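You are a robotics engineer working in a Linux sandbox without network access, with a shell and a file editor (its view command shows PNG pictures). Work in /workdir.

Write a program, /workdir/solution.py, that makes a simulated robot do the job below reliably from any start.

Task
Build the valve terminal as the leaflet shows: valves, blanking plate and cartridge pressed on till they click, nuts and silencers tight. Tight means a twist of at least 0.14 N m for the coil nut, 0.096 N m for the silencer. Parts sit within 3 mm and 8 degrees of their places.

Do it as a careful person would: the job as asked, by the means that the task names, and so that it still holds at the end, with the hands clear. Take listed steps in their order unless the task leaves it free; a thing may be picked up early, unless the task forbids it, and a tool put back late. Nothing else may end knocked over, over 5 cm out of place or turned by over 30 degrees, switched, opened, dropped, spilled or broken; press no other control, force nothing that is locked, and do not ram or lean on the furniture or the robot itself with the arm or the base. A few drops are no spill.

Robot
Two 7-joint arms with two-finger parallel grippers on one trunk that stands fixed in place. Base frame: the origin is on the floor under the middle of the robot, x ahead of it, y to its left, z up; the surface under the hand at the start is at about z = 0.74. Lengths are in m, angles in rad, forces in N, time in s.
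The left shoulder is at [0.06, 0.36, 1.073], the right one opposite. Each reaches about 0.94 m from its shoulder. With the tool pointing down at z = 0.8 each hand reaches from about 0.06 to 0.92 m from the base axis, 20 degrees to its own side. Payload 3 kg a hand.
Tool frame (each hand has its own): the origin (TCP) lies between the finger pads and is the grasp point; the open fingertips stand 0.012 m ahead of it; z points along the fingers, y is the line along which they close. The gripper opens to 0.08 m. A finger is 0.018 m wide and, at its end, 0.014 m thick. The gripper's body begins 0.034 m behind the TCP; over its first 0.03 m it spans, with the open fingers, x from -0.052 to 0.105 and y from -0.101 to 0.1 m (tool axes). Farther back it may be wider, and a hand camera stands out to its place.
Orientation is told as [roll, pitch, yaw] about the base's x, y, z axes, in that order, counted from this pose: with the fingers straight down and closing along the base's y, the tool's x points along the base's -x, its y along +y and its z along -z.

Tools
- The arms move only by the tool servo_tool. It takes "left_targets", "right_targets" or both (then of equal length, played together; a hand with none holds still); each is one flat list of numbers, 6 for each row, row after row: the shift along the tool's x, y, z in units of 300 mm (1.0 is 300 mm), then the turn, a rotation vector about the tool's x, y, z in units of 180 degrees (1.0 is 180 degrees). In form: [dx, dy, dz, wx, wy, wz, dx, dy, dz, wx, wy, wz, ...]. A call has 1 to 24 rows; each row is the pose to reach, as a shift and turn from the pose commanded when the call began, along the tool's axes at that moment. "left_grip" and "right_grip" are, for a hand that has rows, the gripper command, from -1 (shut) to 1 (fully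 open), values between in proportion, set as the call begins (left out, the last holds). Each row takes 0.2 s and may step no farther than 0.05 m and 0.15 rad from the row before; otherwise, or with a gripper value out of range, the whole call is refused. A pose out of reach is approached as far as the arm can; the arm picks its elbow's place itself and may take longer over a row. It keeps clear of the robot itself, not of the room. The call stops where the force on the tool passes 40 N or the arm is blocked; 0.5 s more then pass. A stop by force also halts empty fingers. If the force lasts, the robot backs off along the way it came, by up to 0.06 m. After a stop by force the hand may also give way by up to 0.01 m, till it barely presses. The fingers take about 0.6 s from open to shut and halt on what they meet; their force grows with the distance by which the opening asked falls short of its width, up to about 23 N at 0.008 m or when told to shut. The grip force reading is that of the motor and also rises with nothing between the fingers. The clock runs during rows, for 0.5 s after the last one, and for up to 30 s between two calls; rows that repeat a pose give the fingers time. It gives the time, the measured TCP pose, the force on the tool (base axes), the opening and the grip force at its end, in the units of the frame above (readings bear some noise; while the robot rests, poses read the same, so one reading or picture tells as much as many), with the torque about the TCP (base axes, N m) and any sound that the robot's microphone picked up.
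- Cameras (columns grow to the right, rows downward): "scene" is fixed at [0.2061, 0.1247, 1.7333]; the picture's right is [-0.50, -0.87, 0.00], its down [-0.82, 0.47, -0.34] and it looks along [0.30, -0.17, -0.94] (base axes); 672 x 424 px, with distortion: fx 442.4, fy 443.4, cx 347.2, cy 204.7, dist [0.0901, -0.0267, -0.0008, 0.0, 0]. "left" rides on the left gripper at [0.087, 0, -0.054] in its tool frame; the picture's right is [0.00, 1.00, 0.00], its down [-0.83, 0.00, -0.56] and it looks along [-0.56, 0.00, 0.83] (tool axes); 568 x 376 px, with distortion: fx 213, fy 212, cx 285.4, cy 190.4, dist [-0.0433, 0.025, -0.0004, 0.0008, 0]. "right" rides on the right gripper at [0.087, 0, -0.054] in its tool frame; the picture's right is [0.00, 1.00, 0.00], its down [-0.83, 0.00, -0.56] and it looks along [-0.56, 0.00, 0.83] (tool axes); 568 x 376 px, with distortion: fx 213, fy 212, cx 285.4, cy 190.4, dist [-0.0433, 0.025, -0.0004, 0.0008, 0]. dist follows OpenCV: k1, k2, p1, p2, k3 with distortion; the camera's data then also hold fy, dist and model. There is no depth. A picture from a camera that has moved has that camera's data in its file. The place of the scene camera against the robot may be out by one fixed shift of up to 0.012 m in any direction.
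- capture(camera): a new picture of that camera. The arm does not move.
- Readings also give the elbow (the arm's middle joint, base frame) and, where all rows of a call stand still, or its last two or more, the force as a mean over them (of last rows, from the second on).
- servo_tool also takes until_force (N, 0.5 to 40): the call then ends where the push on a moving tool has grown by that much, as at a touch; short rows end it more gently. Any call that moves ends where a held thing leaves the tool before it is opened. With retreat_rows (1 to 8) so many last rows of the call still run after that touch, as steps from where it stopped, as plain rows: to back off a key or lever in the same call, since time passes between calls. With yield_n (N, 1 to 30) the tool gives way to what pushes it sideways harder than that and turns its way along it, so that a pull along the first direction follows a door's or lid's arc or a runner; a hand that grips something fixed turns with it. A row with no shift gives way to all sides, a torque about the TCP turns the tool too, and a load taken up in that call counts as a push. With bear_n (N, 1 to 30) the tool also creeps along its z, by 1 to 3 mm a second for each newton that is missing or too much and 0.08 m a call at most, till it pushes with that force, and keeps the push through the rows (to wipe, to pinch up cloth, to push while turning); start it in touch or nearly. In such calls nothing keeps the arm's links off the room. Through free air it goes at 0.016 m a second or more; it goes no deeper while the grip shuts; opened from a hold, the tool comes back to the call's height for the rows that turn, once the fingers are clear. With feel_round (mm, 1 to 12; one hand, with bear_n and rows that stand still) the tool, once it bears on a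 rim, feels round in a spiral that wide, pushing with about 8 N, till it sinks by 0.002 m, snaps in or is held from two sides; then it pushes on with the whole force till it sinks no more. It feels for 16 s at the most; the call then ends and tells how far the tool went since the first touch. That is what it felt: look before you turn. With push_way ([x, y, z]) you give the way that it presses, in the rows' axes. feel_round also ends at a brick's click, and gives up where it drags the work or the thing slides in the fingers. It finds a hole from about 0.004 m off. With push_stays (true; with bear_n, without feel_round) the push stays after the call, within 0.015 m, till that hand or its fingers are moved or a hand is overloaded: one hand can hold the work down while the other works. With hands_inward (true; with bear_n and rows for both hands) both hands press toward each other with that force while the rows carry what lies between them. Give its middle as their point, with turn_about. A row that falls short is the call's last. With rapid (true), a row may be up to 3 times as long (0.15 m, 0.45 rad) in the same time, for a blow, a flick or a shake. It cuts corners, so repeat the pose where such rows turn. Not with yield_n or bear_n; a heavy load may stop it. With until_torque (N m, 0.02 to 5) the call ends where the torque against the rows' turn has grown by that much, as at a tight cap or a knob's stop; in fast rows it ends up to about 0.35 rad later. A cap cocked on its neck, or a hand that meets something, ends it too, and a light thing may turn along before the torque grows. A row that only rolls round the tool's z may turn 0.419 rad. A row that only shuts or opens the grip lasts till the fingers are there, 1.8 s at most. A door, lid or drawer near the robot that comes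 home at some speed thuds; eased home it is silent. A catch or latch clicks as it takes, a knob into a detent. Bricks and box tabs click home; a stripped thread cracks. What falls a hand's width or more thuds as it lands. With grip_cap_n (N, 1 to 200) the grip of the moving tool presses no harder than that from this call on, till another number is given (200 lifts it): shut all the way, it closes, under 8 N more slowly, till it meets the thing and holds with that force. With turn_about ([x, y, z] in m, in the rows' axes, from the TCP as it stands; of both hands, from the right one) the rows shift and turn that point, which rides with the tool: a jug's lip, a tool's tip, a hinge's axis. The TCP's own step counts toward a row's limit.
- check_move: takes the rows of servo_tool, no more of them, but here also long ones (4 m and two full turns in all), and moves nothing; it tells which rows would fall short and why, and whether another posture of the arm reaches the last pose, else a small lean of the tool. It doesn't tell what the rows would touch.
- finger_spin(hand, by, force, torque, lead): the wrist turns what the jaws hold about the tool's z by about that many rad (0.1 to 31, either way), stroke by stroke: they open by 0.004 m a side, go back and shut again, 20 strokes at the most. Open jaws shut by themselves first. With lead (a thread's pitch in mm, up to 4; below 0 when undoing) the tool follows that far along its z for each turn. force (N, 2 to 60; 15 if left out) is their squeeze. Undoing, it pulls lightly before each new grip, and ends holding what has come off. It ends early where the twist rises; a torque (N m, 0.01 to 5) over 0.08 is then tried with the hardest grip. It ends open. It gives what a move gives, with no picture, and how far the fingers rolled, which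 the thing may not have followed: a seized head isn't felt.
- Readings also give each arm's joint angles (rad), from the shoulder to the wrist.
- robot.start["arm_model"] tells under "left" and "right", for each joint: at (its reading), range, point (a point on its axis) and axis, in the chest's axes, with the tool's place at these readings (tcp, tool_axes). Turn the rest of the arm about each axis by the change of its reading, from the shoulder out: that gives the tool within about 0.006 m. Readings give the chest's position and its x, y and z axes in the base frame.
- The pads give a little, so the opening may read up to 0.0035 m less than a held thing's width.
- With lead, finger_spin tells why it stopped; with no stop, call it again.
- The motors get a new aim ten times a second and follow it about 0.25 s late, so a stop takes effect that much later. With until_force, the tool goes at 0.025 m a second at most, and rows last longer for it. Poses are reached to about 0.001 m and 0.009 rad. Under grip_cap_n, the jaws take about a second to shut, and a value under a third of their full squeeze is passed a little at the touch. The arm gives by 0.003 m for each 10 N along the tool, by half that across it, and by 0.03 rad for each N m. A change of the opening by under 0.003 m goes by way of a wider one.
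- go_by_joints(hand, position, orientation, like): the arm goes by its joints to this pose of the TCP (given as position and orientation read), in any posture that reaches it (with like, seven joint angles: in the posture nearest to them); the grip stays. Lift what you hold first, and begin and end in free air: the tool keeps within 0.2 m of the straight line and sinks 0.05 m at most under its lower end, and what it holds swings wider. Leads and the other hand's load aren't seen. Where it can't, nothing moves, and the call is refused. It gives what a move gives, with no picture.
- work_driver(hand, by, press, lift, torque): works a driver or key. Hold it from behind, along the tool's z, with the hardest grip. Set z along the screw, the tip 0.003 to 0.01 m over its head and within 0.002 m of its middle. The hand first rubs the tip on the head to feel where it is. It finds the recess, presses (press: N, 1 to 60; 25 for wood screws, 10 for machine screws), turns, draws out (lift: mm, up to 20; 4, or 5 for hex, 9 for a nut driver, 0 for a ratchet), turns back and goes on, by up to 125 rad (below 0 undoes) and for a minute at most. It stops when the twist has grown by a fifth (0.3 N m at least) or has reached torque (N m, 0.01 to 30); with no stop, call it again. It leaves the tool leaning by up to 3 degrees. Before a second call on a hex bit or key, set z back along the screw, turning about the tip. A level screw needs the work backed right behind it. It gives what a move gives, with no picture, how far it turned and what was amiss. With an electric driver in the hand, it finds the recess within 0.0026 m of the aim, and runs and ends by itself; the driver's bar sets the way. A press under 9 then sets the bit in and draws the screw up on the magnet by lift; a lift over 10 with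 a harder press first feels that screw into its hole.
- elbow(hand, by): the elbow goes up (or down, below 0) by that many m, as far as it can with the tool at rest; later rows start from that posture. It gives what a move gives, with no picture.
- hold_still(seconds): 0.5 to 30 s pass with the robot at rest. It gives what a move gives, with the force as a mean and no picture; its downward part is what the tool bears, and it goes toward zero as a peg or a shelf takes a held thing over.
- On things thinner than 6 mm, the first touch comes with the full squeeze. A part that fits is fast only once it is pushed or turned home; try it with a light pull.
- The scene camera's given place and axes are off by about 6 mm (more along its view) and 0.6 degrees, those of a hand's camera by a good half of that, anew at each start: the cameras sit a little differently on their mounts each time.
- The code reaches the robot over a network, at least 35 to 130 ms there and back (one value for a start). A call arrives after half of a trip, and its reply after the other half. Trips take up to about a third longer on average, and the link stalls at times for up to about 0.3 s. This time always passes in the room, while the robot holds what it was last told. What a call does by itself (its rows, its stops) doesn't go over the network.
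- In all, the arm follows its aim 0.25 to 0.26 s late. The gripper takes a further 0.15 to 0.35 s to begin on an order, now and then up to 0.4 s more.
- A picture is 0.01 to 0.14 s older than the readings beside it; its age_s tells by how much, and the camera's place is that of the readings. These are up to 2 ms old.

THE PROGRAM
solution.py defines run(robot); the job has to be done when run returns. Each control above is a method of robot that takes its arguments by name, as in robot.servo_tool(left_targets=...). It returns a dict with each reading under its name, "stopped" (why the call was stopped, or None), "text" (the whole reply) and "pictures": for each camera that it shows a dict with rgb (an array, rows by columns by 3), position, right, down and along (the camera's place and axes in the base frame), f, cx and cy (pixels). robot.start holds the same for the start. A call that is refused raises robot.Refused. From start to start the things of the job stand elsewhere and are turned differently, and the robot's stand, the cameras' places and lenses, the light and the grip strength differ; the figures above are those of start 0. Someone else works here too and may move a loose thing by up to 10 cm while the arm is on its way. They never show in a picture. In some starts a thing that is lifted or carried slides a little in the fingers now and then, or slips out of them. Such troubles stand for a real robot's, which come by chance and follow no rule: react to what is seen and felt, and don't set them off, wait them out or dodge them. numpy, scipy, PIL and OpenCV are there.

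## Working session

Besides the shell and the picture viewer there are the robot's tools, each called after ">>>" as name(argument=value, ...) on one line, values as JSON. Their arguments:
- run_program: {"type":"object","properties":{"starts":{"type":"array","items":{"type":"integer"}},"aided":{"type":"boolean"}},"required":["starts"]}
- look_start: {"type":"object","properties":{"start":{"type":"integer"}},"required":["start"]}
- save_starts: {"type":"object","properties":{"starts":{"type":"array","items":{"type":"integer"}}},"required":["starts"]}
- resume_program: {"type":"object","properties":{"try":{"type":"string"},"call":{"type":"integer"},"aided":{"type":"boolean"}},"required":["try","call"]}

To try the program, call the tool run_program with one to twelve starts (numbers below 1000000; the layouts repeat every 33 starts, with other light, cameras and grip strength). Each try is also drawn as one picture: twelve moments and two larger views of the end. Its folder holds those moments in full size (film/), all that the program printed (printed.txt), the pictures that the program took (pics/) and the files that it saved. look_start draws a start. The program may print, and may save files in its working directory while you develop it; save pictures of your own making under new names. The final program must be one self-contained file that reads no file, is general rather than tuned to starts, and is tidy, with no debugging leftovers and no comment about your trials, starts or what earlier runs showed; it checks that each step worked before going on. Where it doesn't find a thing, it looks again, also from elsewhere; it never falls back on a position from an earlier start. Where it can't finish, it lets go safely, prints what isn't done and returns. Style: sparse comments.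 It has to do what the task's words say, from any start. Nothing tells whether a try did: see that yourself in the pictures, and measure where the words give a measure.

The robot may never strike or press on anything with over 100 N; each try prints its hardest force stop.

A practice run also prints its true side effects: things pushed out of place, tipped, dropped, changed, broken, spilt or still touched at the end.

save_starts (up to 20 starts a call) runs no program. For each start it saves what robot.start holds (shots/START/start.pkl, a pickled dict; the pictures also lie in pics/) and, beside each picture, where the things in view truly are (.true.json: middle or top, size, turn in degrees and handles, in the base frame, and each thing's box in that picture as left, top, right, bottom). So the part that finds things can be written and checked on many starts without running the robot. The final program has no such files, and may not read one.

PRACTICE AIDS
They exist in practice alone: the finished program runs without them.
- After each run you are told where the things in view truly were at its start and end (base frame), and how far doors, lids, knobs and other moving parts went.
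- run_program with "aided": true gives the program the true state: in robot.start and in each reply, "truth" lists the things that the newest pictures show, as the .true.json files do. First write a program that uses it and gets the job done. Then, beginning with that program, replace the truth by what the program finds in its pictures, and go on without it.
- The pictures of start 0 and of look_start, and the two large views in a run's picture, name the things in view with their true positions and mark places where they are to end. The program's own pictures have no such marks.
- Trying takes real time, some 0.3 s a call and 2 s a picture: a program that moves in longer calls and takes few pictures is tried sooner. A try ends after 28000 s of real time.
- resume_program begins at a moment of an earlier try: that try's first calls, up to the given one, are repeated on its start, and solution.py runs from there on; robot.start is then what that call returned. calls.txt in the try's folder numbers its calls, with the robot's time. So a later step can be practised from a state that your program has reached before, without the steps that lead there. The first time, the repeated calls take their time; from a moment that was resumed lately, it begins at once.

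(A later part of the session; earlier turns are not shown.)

```bash
cd /workdir && cat src/a_geom.py src/b_kit.py src/c_arm.py src/d_camera.py
```

```text
"""Builds the valve terminal: finds the kit with the cameras, fits the parts in the leaflet's order and checks each one."""

import contextlib
import copy
import functools
import itertools

import cv2
import numpy as np
from scipy.ndimage import gaussian_filter, grey_opening
from scipy.spatial import ConvexHull
from scipy.spatial.transform import Rotation

MM = 0.001
DEG = np.pi / 180
X, Y, Z = np.eye(3)
DOWN = np.diag([-1.0, 1.0, -1.0])
SIDE = {"left": 1, "right": -1}
norm = np.linalg.norm


# ---------------------------------------------------------------- geometry

def rot(v):
    return Rotation.from_rotvec(np.reshape(v, (-1, 3))).as_matrix().reshape(np.shape(v) + (3,))


def rotvec(R):
    return Rotation.from_matrix(R.reshape(-1, 3, 3)).as_rotvec().reshape(R.shape[:-1])


def unit(v):
    return v / np.maximum(norm(v, axis=-1, keepdims=True), 1e-12)


def wrap(a):
    return (a + np.pi) % (2 * np.pi) - np.pi


def swing(a, b):
    """Rotation vector of the shortest turn from direction a to direction b."""
    axis = np.cross(a, b)
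    return unit(axis) * np.arctan2(norm(axis, axis=-1), np.sum(a * b, axis=-1))[..., None]


def frame(p=(0, 0, 0), R=np.eye(3)):
    p, R = np.asarray(p, float), np.asarray(R, float)
    T = np.zeros(np.broadcast_shapes(p.shape[:-1], R.shape[:-2]) + (4, 4))
    T[..., :3, :3], T[..., :3, 3], T[..., 3, 3] = R, p, 1
    return T


def inv(T):
    return np.linalg.inv(T)


def apply(T, P):
    if T.ndim == 2:
        return P @ T[:3, :3].T + T[:3, 3]
    return P @ np.swapaxes(T[..., :3, :3], -1, -2) + T[..., None, :3, 3]


def nudge(T, d, about=(0, 0, 0)):
    """T shifted by d[:3] and turned by d[3:] round its own point `about`, both in the outer axes."""
    c = apply(T, np.reshape(about, (1, 3)))[..., 0, :]
    return frame(c + d[..., :3], rot(d[..., 3:])) @ frame(-c) @ T


def shifted(T, d):
    return frame(d) @ T


def tilt_of(T):
    return np.arccos(np.clip(T[..., 2, 2], -1, 1))


class Solid:
    """A convex piece with one paint."""

    def __init__(self, corners, paint=None):
        hull = ConvexHull(corners)
        self.paint, self.corners = paint, corners[hull.vertices]
        self.triangles, self.facing = corners[hull.simplices], hull.equations[:, :3]
        _, first = np.unique(np.round(hull.equations, 5) + 0.0, axis=0, return_index=True)
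        self.planes = hull.equations[first]
        self.edges = [(*corners[np.delete(hull.simplices[i], k)], self.facing[i], self.facing[j])
                      for i, near in enumerate(hull.neighbors) for k, j in enumerate(near)
                      if i < j and self.facing[i] @ self.facing[j] < 0.9999]

    def gap(self, P):
        return (P @ self.planes[:, :3].T + self.planes[:, 3]).max(-1)

    def entry(self, eye, D):
        """Where the rays eye + t D enter the solid: t (inf for a miss) and the face's number."""
        slope = D @ self.planes[:, :3].T
        slope[np.abs(slope) < 1e-12] = 1e-12
        t = -(self.planes[:, :3] @ eye + self.planes[:, 3]) / slope
        front = np.where(slope < 0, t, -np.inf)
        near, far = front.max(-1), np.where(slope > 0, t, np.inf).min(-1)
        return np.where((near < far) & (near > 0), near, np.inf), front.argmax(-1)


def box(xs, ys, zs, paint=None):
    return Solid(np.array([(x, y, z) for x in xs for y in ys for z in zs]) * MM, paint)


def turned(profile, paint=None, at=(0, 0), sides=20):
    """A solid of revolution from (height, radius) pairs."""
    a = (np.arange(sides) + 0.5) * 2 * np.pi / sides
    ring = np.c_[np.cos(a), np.sin(a)] / np.cos(np.pi / sides) ** 0.67
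    return Solid(np.vstack([np.c_[at + r * ring, np.full(sides, z)] for z, r in profile]) * MM, paint)


def lookup(image, uv):
    """The nearest pixels of an image; the border continues outward."""
    u = np.clip(uv[..., 0] + 0.5, 0, image.shape[1] - 1).astype(np.intp)
    v = np.clip(uv[..., 1] + 0.5, 0, image.shape[0] - 1).astype(np.intp)
    return image[v, u]


def along(a, b, step):
    n = max(1, round(norm(b - a) / step))
    return a + (b - a) * ((np.arange(n) + 0.5) / n)[:, None]


class Shape:
    """A union of solids, with points on its edges and on its skin."""

    def __init__(self, solids, step=2 * MM):
        self.solids = solids
        self.corners = np.vstack([s.corners for s in solids])
        self.middle = (self.corners.min(0) + self.corners.max(0)) / 2
        self.radius = norm(self.corners - self.middle, axis=1).max()
        rows = np.array([(p, unit(b - a), n, m) for s in solids for a, b, n, m in s.edges for p in along(a, b, step)])
        self.edge = rows[self.gap(rows[:, 0]) > -0.05 * MM]

    def gap(self, P):
        return np.min([s.gap(P) for s in self.solids], axis=0)

    def skin(self, step):
        """Patches of the outside, about step wide: their middles, normals, areas and solids."""
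        rows, rng = [], np.random.default_rng(0)
        for k, solid in enumerate(self.solids):
            a, b, c = solid.triangles.transpose(1, 0, 2)
            areas = np.cumsum(norm(np.cross(b - a, c - a), axis=1) / 2)
            i = np.searchsorted(areas, (np.arange(3000) + 0.5) / 3000 * areas[-1])
            P = np.einsum("nk,nkd->nd", rng.dirichlet(np.ones(3), len(i)), solid.triangles[i])
            bare = np.c_[P, solid.facing[i] * step][self.gap(P + solid.facing[i] * 0.02 * MM) > 0]
            share = areas[-1] / len(i)
            count = max(4, round(len(bare) * share / step ** 2))
            _, patch, middles = cv2.kmeans(np.float32(bare), count, None, (cv2.TERM_CRITERIA_MAX_ITER, 12, 0), 1, cv2.KMEANS_PP_CENTERS)
            rows.append((middles[:, :3], unit(middles[:, 3:]), np.bincount(patch.ravel()) * share, np.full(count, k)))
        return [np.concatenate(column) for column in zip(*rows)]

    def hides(self, eye, P):
        D = P - eye
        reach = 1 - 0.6 * MM / norm(D, axis=-1)
        return np.any([s.entry(eye, D)[0] < reach for s in self.solids], axis=0)

    def outline(self, eye):
        """Points and tangents of the contours and sharp creases seen from eye."""
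        P, T, n, m = self.edge.transpose(1, 0, 2)
        look = unit(eye - P)
        a, b = np.sum(n * look, 1), np.sum(m * look, 1)
        keep = (a * b < 0) | ((np.minimum(a, b) > 0.15) & (np.sum(n * m, 1) < 0.5))
        P, T = P[keep], T[keep]
        seen = ~self.hides(eye, P)
        return P[seen], T[seen]


# ---------------------------------------------------------------- the kit, in mm from the manifold's middle

CAMERA = frame([0.087, 0, -0.054], np.transpose([Y, unit(np.array([-0.83, 0, -0.56])), unit(np.array([-0.56, 0, 0.83]))]))
TABLE_Z = 0.74
BOARD_X, BOARD_Y, BOARD_THICKNESS = (-200, 130), (-280, 280), 8
TOP = 38
STATIONS = (75, 25, -25, -75)
PORTS = ((-33, 62), (-33, 0), (-33, -62))
SOCKETS = ((60, 165), (60, -165), (-20, -165))
PRINTED_BOXES = [(x, y, 24.7) for x in (-25, -125) for y in (165, 230)] + [(-30, -230, 32.7), (-130, -165, 32.7), (-130, -230, 32.7)]
PRINTED_RINGS = ((-140, 90), (-140, 35), (-140, -20))

MANIFOLD = Shape([box((-50, 50), (-104, 104), (0, TOP)), box((-58, 58), (-122, 122), (0, 14))], 5 * MM)
FIXTURES = ([turned([(0, 10.5), (8, 10.5)], at=at) for at in SOCKETS]
            + [box((x * a, x * 65), (y * b, y * 129), (0, 9)) for x in (-1, 1) for y in (-1, 1) for a, b in ((45, 122), (58, 109))]
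            + [turned([(TOP, radius), (TOP + 7, radius)], at=(x, y)) for y in STATIONS for x, radius in ((11, 4), (33, 5.5))])


def off_board(P):
    """How far points lie beyond each of the board's four sides."""
    low, high = np.transpose([BOARD_X, BOARD_Y]) * MM
    return np.concatenate([low - P[..., :2], P[..., :2] - high], -1)


def loop(corners, step):
    corners = np.array(corners, float) * MM
    return [(p, unit(b - a)) for a, b in zip(corners, np.roll(corners, -1, 0)) for p in along(a, b, step * MM)]


def rectangle(xs, ys, z, step):
    return loop([(xs[0], ys[0], z), (xs[1], ys[0], z), (xs[1], ys[1], z), (xs[0], ys[1], z)], step)


def circle(x, y, z, radius):
    return [(np.array([x + radius * np.cos(a), y + radius * np.sin(a), z]) * MM, np.array([-np.sin(a), np.cos(a), 0]))
            for a in np.arange(14) * 2 * np.pi / 14]


PRINT = np.array(sum([rectangle((x - half, x + half), (y - 15.7, y + 15.7), 0, 6) for x, y, half in PRINTED_BOXES]
                     + [circle(x, y, 0, 13.7) for x, y in PRINTED_RINGS], []))
RIMS = np.array(sum([circle(x, y, TOP, 5.4) for x, y in PORTS], rectangle((-50, 50), (-104, 104), TOP, 4)))


def board_outline(eye):
    P, tangents = np.concatenate([PRINT, RIMS]).transpose(1, 0, 2)
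    seen = ~MANIFOLD.hides(eye, P)
    return P[seen], tangents[seen], (np.arange(len(P)) < len(PRINT))[seen]


# Colours against the board's: log brightness facing up and facing sideways, red-green, green-blue; then their spreads.
PAINTS = {
    "red": (0.09, -0.69, 0.87, 0.05, 0.22, 0.40, 0.20, 0.05),
    "yellow": (0.40, -0.39, 0.26, 0.64, 0.20, 0.36, 0.06, 0.14),
    "green": (0.00, -0.73, -0.50, 0.44, 0.20, 0.32, 0.14, 0.10),
    "blue": (0.38, -0.45, -0.27, -0.43, 0.18, 0.38, 0.09, 0.10),
    "brass": (-0.06, -0.78, 0.26, 0.47, 0.30, 0.45, 0.08, 0.17),
    "bronze": (0.36, -0.10, 0.30, 0.39, 0.18, 0.22, 0.05, 0.07),
    "white": (0.90, 0.35, 0.03, 0.03, 0.20, 0.38, 0.06, 0.06),
    "steel": (0.70, -0.30, 0.03, 0.03, 0.28, 0.50, 0.04, 0.05),
    "mirror": (0.40, 0.00, 0.03, 0.04, 0.40, 0.40, 0.20, 0.20),
    "grey": (0.52, -0.28, 0.02, 0.01, 0.22, 0.35, 0.04, 0.04),
    "black": (-0.20, -1.13, 0.02, 0.02, 0.24, 0.47, 0.045, 0.055),
    "hole": (-1.80, -1.80, 0.00, 0.00, 0.90, 0.90, 0.06, 0.08),
    "bore": (-0.35, -0.35, 0.01, 0.01, 0.45, 0.45, 0.04, 0.04),
    "amber": (0.60, 0.20, 0.16, 0.25, 0.30, 0.40, 0.06, 0.09),
    "label": (0.60, 0.10, 0.02, 0.01, 0.45, 0.45, 0.04, 0.04),
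}
EMPHASIS = {"hole": 2.5, "bore": 2.5, "amber": 8}


class Kind:
    """A sort of part. Its origin is the middle of its foot; its first solid is the one that catches the eye."""

    def __init__(self, name, clarity, solids, round_=False):
        self.name, self.clarity, self.shape, self.round = name, clarity, Shape(solids), round_
        body = solids[0].corners
        self.core, self.girth = body.mean(0), max(np.ptp(body, axis=0).min() / 2, 8 * MM)
        self.size = np.ptp(self.shape.corners, axis=0).max()
        self.paints = np.array([PAINTS[solid.paint] for solid in solids], np.float32)
        self.emphasis = np.array([EMPHASIS.get(solid.paint, 1) for solid in solids])
        area = np.sum(self.shape.skin(0.02)[2])
        self.coarse, self.fine = self.shape.skin(np.sqrt(area / 70)), self.shape.skin(np.sqrt(area / 400))
        self.points = np.vstack([self.shape.edge[:, 0], self.fine[0]])
        self.marks = np.vstack([self.shape.corners[::2 if round_ else 1], self.coarse[0]])

    def outline(self, eye):
        P, tangents = self.shape.outline(eye)
        return P, tangents, np.zeros(len(P), bool)

    def apart(self, A, B):
        """How far two poses of this kind of part are from each other."""
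        ends = self.core + 0.02 * np.array([Z, -Z] if self.round else [Z, -Z, X])
        return norm(apply(A, ends) - apply(B, ends), axis=-1).max(-1)


def valve(paint):
    return Kind(f"{paint} valve", 2.0, [
        box((-21.7, 21.7), (-12.7, 12.7), (0, 23.6), paint), box((-21.8, -10.6), (-11, 11), (23, 30.6), "white"),
        turned([(23, 4.5), (55, 4.5)], "mirror", (6, 0), 12), turned([(55, 4), (65, 4)], "white", (6, 0), 12)])


VALVES = [valve(paint) for paint in ("red", "yellow", "green")]
PLATE = Kind("blanking plate", 2.2, [box((-21.7, 21.7), (-12.7, 12.7), (0, 15.6), "blue"), box((-21, -11), (-11, 11), (15, 16.8), "white")])
COIL = Kind("coil", 1.5, [box((-15.5, 15.5), (-12.6, 12.6), (0, 31.6), "black"), box((15, 29.7), (-10.2, 10.2), (2, 23.8), "grey"),
                          turned([(-0.1, 5), (31.8, 5)], "hole", sides=12), box((-15.7, -15), (-9.5, 9.5), (17, 26), "label"),
                          turned([(23, 1.6), (24.6, 1.6)], "amber", (23, 0), 6)])
NUT = Kind("coil nut", 1.7, [turned([(0, 10.6), (12, 10.6)], "steel"), turned([(-0.1, 4.3), (12.1, 4.3)], "bore", sides=12)], True)
CARTRIDGE = Kind("cartridge", 2.2, [turned([(27.2, 7.4), (30.6, 7.4)], "blue"), turned([(8, 7.8), (27.2, 7.8)], "black"),
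                                    turned([(0, 5), (8, 5)], "black", sides=12), turned([(30, 2.8), (30.7, 2.8)], "hole", sides=12)], True)
SILENCER = Kind("silencer", 2.7, [turned([(7.6, 9.3), (21, 9.3)], "brass"), turned([(21, 8), (36.5, 6.5)], "bronze"),
                                  turned([(0, 5), (7.6, 5)], "brass", sides=12)], True)
STOCK = {**dict.fromkeys(VALVES, 1), PLATE: 1, SILENCER: 2, COIL: 3, CARTRIDGE: 1, NUT: 3}


class Part:
    def __init__(self, kind, pose):
        self.kind, self.pose = kind, pose
        self.doubts, self.failures, self.vetted = 0, [], False
        if kind.round:
            axis = pose[:3, 2] * (-1 if kind is NUT and pose[2, 2] < 0 else 1)
            R = rot(np.arctan2(axis[1], axis[0]) * Z) @ rot(np.arccos(np.clip(axis[2], -1, 1)) * Y)
            self.pose = frame(self.centre - R @ kind.core, R)

    @property
    def centre(self):
        return apply(self.pose, self.kind.core)

    @property
    def bodies(self):
        return [apply(self.pose, solid.corners) for solid in self.kind.shape.solids]


class Relief:
    """A map of how high things stand on and round the board, in 1 mm cells."""

    CORNER = np.array([-0.45, -0.55])

    def __init__(self, parts=()):
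        self.map = np.full((1100, 850), -BOARD_THICKNESS * MM, np.float32)
        for solid in [box(BOARD_X, BOARD_Y, (-1, 0))] + MANIFOLD.solids[::-1] + FIXTURES:
            hull = cv2.convexHull(np.round(self.cell(solid.corners) * 8).astype(np.int32))
            cv2.fillConvexPoly(self.map, hull, solid.corners[:, 2].max(), shift=3)
        for part in parts:
            self.heap(apply(part.pose, part.kind.points))

    def cell(self, P):
        return (P[..., :2] - self.CORNER) / MM

    def heap(self, P):
        low = np.clip(self.cell(P).min(0).astype(int) - 4, 0, None)
        window = self.map[low[1]:low[1] + 100, low[0]:low[0] + 100]
        u, v = np.clip(np.round(self.cell(P) - low).astype(int), 0, np.array(window.shape[::-1]) - 1).T
        patch = np.full_like(window, -1)
        np.maximum.at(patch, (v, u), P[:, 2])
        np.maximum(window, cv2.morphologyEx(patch, cv2.MORPH_CLOSE, np.ones((7, 7))), out=window)

    def height(self, P):
        return lookup(self.map, self.cell(P))

    def drop(self, kind, poses):
        """The poses raised or lowered till the part touches."""
        P = apply(poses, kind.marks)
        return frame((self.height(P) - P[..., 2]).max(-1)[..., None] * Z) @ poses

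    def slope(self, kind, poses):
        """The turn that lays each pose along the ground beneath it."""
        P = apply(poses, kind.marks)
        h, xy = self.height(P), P[..., :2] - P[..., :2].mean(-2, keepdims=True)
        h = np.minimum(h - h.min(-1, keepdims=True), 14 * MM)
        rise = (np.linalg.pinv(xy) @ h[..., None])[..., 0]
        return np.cross(np.c_[rise, np.zeros(len(P))], Z)


# ---------------------------------------------------------------- arms

HOUSING = [box((-24, 24), (-101, 101), (-70, -34)), box((-32, 32), (-103, 103), (-106, -48)),
           box((-52, -24), (-18, 18), (-82, -44)), box((24, 106), (-24, 24), (-76, -34))]
WRIST = turned([(-100, 52), (-250, 52)], sides=10)
JAW = [Solid(np.array([(x * half, y, z) for half, thickness, z in ends for x in (-1, 1) for y in (0, thickness)]) * MM)
       for ends in (((9, 14, 12), (9, 15, -6)), ((9, 15, -6), (10.5, 26, -34)))]


def jaws(points, *openings):
    """Points of a shut finger, as they lie on both fingers at these openings."""
    return [(points + opening / 2 * Y) * [1, side, 1] for opening in openings for side in (-1, 1)]


def attitude(yaw, pitch=0.0):
    """Tool axes, fingers down; a positive pitch swings the fingers away from the hand camera."""
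    yaw, pitch = np.broadcast_arrays(np.asarray(yaw, float), np.asarray(pitch, float))
    return rot(yaw[..., None] * Z) @ rot(-pitch[..., None] * Y) @ DOWN


class Mishap(Exception):
    """A step did not work out. Its weight is how much of the patience for that step it uses up."""

    def __init__(self, message, weight=1):
        super().__init__(message)
        self.weight = weight


class Rig:
    """The link to the robot. It counts the catches that are heard to hold. Poses are kept in the frame of the kit board."""

    def __init__(self, robot):
        self.robot, self.readings, self.catches = robot, dict(robot.start), 0
        self.board = np.eye(4)
        self.arms = {name: Arm(self, name) for name in SIDE}

    def call(self, control, **arguments):
        try:
            reply = getattr(self.robot, control)(**arguments)
        except self.robot.Refused as refusal:
            raise Mishap(f"a call was refused ({refusal})") from refusal
        self.readings.update({f"{name}_mean force": reply[f"{name}_wrist_force"] for name in SIDE if f"{name}_wrist_force" in reply})
        self.readings.update(reply)
        for line in reply["text"].splitlines():
            if line.startswith("heard"):
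                self.catches += line.count("snap") + line.count("click") - line.count("pop")
        return reply


class Arm:
    def __init__(self, rig, name):
        self.rig, self.name, self.side = rig, name, SIDE[name]
        start = rig.robot.start
        model = start["arm_model"][name]
        chest = frame(start["chest position"], Rotation.from_matrix(np.transpose(start["chest axes"])).as_matrix())
        self.at, self.range = np.array(model["at"]), np.array(model["range"])
        self.points = apply(chest, np.array(model["point"]))
        self.axes = unit(np.array(model["axis"]) @ chest[:3, :3].T)
        self.tool = chest @ frame(model["tcp"], Rotation.from_matrix(np.transpose(model["tool_axes"])).as_matrix())
        self.shoulder, self.sense = self.points[0], np.sign(self.axes[0, 2])
        self.bias, self.astray = np.eye(4), False

    def read(self, what):
        return np.array(self.rig.readings[f"{self.name}_{what}"], float)

    @property
    def pose(self):
        R = Rotation.from_euler("xyz", self.read("orientation")).as_matrix() @ DOWN
        return self.bias @ inv(self.rig.board) @ frame(self.read("position"), R)

    @property
    def width(self):
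        return float(self.read("width"))

    def chain(self, q):
        """Joint points, joint axes and the tool's pose, in the base frame."""
        T = np.tile(np.eye(4), (len(q), 1, 1))
        points, axes = np.zeros((2, len(q), 7, 3))
        for i, (p, a) in enumerate(zip(self.points, self.axes)):
            points[:, i], axes[:, i] = T[:, :3, :3] @ p + T[:, :3, 3], T[:, :3, :3] @ a
            R = rot((q[:, i] - self.at[i])[:, None] * a)
            T = T @ frame(p - R @ p, R)
        return points, axes, T @ self.tool

    def polar(self, T):
        """Radius and bearing from the shoulder, height, lean and wrist roll of poses in the base frame."""
        d = T[..., :3, 3] - self.shoulder
        bearing = np.arctan2(d[..., 1], d[..., 0])
        lean = swing(-Z, T[..., :3, 2])
        level = rot(-lean) @ T[..., :3, :3] @ DOWN
        middle = self.sense * self.range[6].mean()
        roll = middle + wrap(bearing - np.arctan2(level[..., 1, 0], level[..., 0, 0]) - middle)
        return np.stack([norm(d[..., :2], axis=-1), bearing, d[..., 2], lean[..., 0], lean[..., 1], roll], -1)

    def from_polar(self, c):
        radius, bearing, height, roll = c[:, 0], c[:, 1], c[:, 2], c[:, 5]
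        p = self.shoulder + np.c_[radius * np.cos(bearing), radius * np.sin(bearing), height]
        return frame(p, rot(np.c_[c[:, 3:5], 0 * roll]) @ attitude(bearing - roll))

    def solve(self, poses):
        """Elbow-up postures for tool poses, and which of them are reached well inside the joint ranges."""
        goal = self.rig.board @ poses
        c = self.polar(goal)
        q = np.tile([0.0, 0.3, 0.0, 1.9, 0.0, 0.95, 0.0], (len(goal), 1))
        q[:, 0], q[:, 6] = self.sense * c[:, 1], self.sense * c[:, 5]
        low, high = self.range[:, 0] + 0.15, self.range[:, 1] - 0.15
        low[3] = 0.75
        for _ in range(14):
            points, axes, T = self.chain(q)
            turn = rotvec(goal[:, :3, :3] @ np.swapaxes(T[:, :3, :3], 1, 2))
            miss = np.c_[goal[:, :3, 3] - T[:, :3, 3], 0.2 * turn]
            J = np.concatenate([np.cross(axes, T[:, None, :3, 3] - points), 0.2 * axes], 2)
            J[:, 2] = 0
            step = (J @ np.linalg.solve(np.swapaxes(J, 1, 2) @ J + 1e-4 * np.eye(6), miss[..., None]))[..., 0]
            q = np.clip(q + step / np.maximum(1, np.abs(step).max(1, keepdims=True) / 0.5), low, high)
        return q, norm(miss, axis=1) < 0.5 * MM

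    def path(self, start, goal, step=0.04, turn=0.13):
        """Poses from start to goal that swing round the shoulder and keep the wrist off its stops."""
        a, b = self.polar(self.rig.board @ np.array([start, goal]))
        d = b - a
        length = norm([d[0], d[1] * max(a[0], b[0]), d[2]])
        n = max(1, int(np.ceil(max(length / step, (norm(d[3:5]) + abs(d[1] - d[5])) / turn))))
        return inv(self.rig.board) @ self.from_polar(a + d * (np.arange(1, n + 1) / n)[:, None])

    def play(self, poses, opening=None, **options):
        """Runs through the poses, counted from the measured one; returns the last reply."""
        poses, origin = list(poses), self.pose
        if opening is not None:
            options[f"{self.name}_grip"] = float(np.clip(opening / 0.04 - 1, -1, 1))
        while True:
            steps, poses = inv(origin) @ np.array(poses[:24]), poses[24:]
            rows = np.c_[steps[:, :3, 3] / 0.3, rotvec(steps[:, :3, :3]) / np.pi]
            reply = self.rig.call("servo_tool", **{f"{self.name}_targets": rows.ravel().tolist()}, **options)
            if reply["stopped"] or not poses:
                return reply
            origin = origin @ steps[-1]

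    def shift(self, d, rows=2, **options):
        return self.play([shifted(self.pose, d)] * rows, **options)

    def grip(self, opening):
        return self.play([self.pose], opening)

    def miss(self, goal):
        d = inv(self.pose) @ goal
        return norm(d[:3, 3]) + 0.1 * norm(rotvec(d[:3, :3]))

    @property
    def force(self):
        return self.read("mean force") @ self.rig.board[:3, :3]

    @property
    def berth(self):
        """Where the hand waits while the other one works."""
        y, z = self.rig.board[1:3, 3] + (self.side * 0.48, 0.4)
        x = self.shoulder[0] + np.sqrt(0.58 ** 2 - (y - self.shoulder[1]) ** 2)
        return inv(self.rig.board) @ frame([x, y, z], attitude(0))

    @property
    def swivel(self):
        """How far the upper arm or the forearm has rolled; past a quarter turn a joint soon runs into its end."""
        q = abs(self.read("joint angles"))
        return max(q[2], q[4] - 0.7)

    def unwind(self):
        """Goes by the joints into the plain posture at the berth."""
        with contextlib.suppress(Mishap):
            self.rig.call("go_by_joints", hand=self.name, position=(self.rig.board @ self.berth)[:3, 3].tolist(),
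                          orientation=[0, 0, 0], like=self.solve(self.berth[None])[0][0].tolist())
        self.astray = self.miss(self.berth) > 0.03

    def gaze(self, target, distance, yaw, slant):
        """The tool pose from which the hand camera sees target, slant off the vertical."""
        R = attitude(yaw, slant - 20 * DEG)
        sight = R @ np.array([-np.sin(20 * DEG), 0, np.cos(20 * DEG)])
        return frame(target - distance * sight - R @ CAMERA[:3, 3], R)


# ---------------------------------------------------------------- pictures

class View:
    """An undistorted picture with the camera's pose in the board frame."""

    def __init__(self, picture, name):
        self.name, self.measured, self.information = name, None, None
        self.K = np.array([[picture["f"], 0, picture["cx"]], [0, picture["fy"], picture["cy"]], [0, 0, 1.0]])
        self.size = picture["rgb"].shape[1::-1]
        maps = cv2.initUndistortRectifyMap(self.K, np.array(picture["dist"], float), None, self.K, self.size, 5)
        self.rgb = cv2.remap(picture["rgb"], *maps, cv2.INTER_LANCZOS4, borderMode=cv2.BORDER_REPLICATE)
        axes = Rotation.from_matrix(np.transpose([picture[k] for k in ("right", "down", "along")]))
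        self.given = self.pose = frame(picture["position"], axes.as_matrix())
        self.clear = np.zeros(self.rgb.shape[:2], np.uint8)
        self.clear[4:-4, 4:-4] = 1

    def without(self, bodies, margin=1.5 * MM):
        """The same view with convex bodies, given by their corners, blanked out."""
        view = copy.copy(self)
        view.clear = self.clear.copy()
        for corners in bodies:
            view.cover(view.clear, corners, 0, margin)
        return view

    @property
    def eye(self):
        return self.pose[:3, 3]

    @property
    def matrix(self):
        return self.K @ inv(self.pose)[:3]

    def project(self, P):
        M = self.matrix
        q = P @ M[:, :3].T + M[:, 3]
        return np.clip(q[..., :2] / np.maximum(q[..., 2:], 1e-3), -3000, 3000)

    def rays(self, uv):
        return np.concatenate([uv, np.ones_like(uv[..., :1])], -1) @ (self.pose[:3, :3] @ inv(self.K)).T

    def cover(self, image, corners, value, margin=0.0):
        """Paints the outline of a convex body, widened by margin, into image."""
        hull = cv2.convexHull(np.round(self.project(corners) * 8).astype(np.int32))
        cv2.fillConvexPoly(image, hull, value, shift=3)
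        if margin:
            width = 2 * margin * self.K[0, 0] / norm(corners.mean(0) - self.eye)
            cv2.polylines(image, [hull], True, value, max(1, round(width)), shift=3)

    def sees(self, P):
        return lookup(self.clear, self.project(P)) > 0

    def edges(self, P, tangents, ridge, reach):
        """For model points, the nearby image edge (or bright line): its normal, offset and weight."""
        uv = self.project(P)
        t = unit(self.project(P + tangents * 0.2 * MM) - uv)
        n = t[:, ::-1] * [1, -1]
        s = np.arange(-np.ceil(reach) - 2, np.ceil(reach) + 2.1, 0.5)
        grid = (uv[:, None] + s[:, None] * n[:, None]).astype(np.float32)
        cut = np.mean([cv2.remap(self.rgb, grid + np.float32(k * t[:, None]), None, cv2.INTER_CUBIC) for k in (-1, 0, 1)], 0)
        cut = 20 * np.sqrt(cut + 4)
        line = (2 * cut[:, 3:-3] - cut[:, :-6] - cut[:, 6:] - np.abs(cut[:, :-6] - cut[:, 6:]) / 2).mean(-1) / 2
        step = norm(cut[:, 5:-1] + cut[:, 4:-2] - cut[:, 2:-4] - cut[:, 1:-5], axis=-1) / 3.5
        g, s = np.where(np.reshape(ridge, (-1, 1)), line, step), s[4:-4]
        a, b, c = g[:, :-2], g[:, 1:-1], g[:, 2:]
        merit = np.where((b >= a) & (b > c) & (b > 0), np.sqrt(np.abs(b)) * np.exp(-0.5 * (s / reach) ** 2), 0)
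        i, k = np.arange(len(P)), merit.argmax(1)
        a, b, c = a[i, k], b[i, k], c[i, k]
        offset = s[k] + 0.25 * (a - c) / np.minimum(a - 2 * b + c, -1e-6)
        return n, np.sum(n * uv, 1) + offset, (merit[i, k] > 0) * b ** 2 / (b ** 2 + 25)


def align(views, outline, start, prior, reaches, about=(0, 0, 0)):
    """Fits a pose to image edges. prior is the information on a nudge of start.

    Returns the pose, the information the edges gave, and the share of the outline that was found."""
    d, centre = np.zeros(6), apply(start, np.asarray(about, float))
    T, information, found = start, np.zeros((6, 6)), 0.0
    for reach in reaches:
        rows = []
        for view in views:
            P, tangents, ridge = outline(apply(inv(T), view.eye))
            P, tangents = apply(T, P), tangents @ T[:3, :3].T
            seen = view.sees(P)
            if seen.any():
                P, M = P[seen], view.matrix
                n, offset, weight = view.edges(P, tangents[seen], ridge[seen], reach)
                now = np.sum(n * view.project(P), 1)
                slope = (n @ M[:2, :3] - now[:, None] * M[2, :3]) / (P @ M[2, :3] + M[2, 3])[:, None]
                rows.append(np.c_[slope, np.cross(P - centre - d[:3], slope), now - offset, weight])
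        if not rows:
            break
        rows, step = np.vstack(rows), np.zeros(6)
        J, miss, weight = rows[:, :6], rows[:, 6], rows[:, 7]
        for k in range(6):
            w = weight / (1 + ((miss + J @ step) / (reach / min(k + 1, 3))) ** 2) ** 1.5
            information = J.T @ (J * w[:, None])
            step = -np.linalg.solve(information + prior, J.T @ (w * miss) + prior @ d)
        d, found = d + step, w.mean()
        T = nudge(start, d, about)
    return T, information, found


def spread(shift, turn):
    """The information of independent errors in shift and turn."""
    return np.diag(np.r_[np.broadcast_to(shift, 3), np.broadcast_to(turn, 3)] ** -2.0)


def difference(A, B, about=(0, 0, 0)):
    """The nudge that takes B to A."""
    about = np.reshape(about, (1, 3))
    turn = rotvec(A[..., :3, :3] @ np.swapaxes(B[..., :3, :3], -1, -2))
    return np.concatenate([(apply(A, about) - apply(B, about))[..., 0, :], turn], -1)
```

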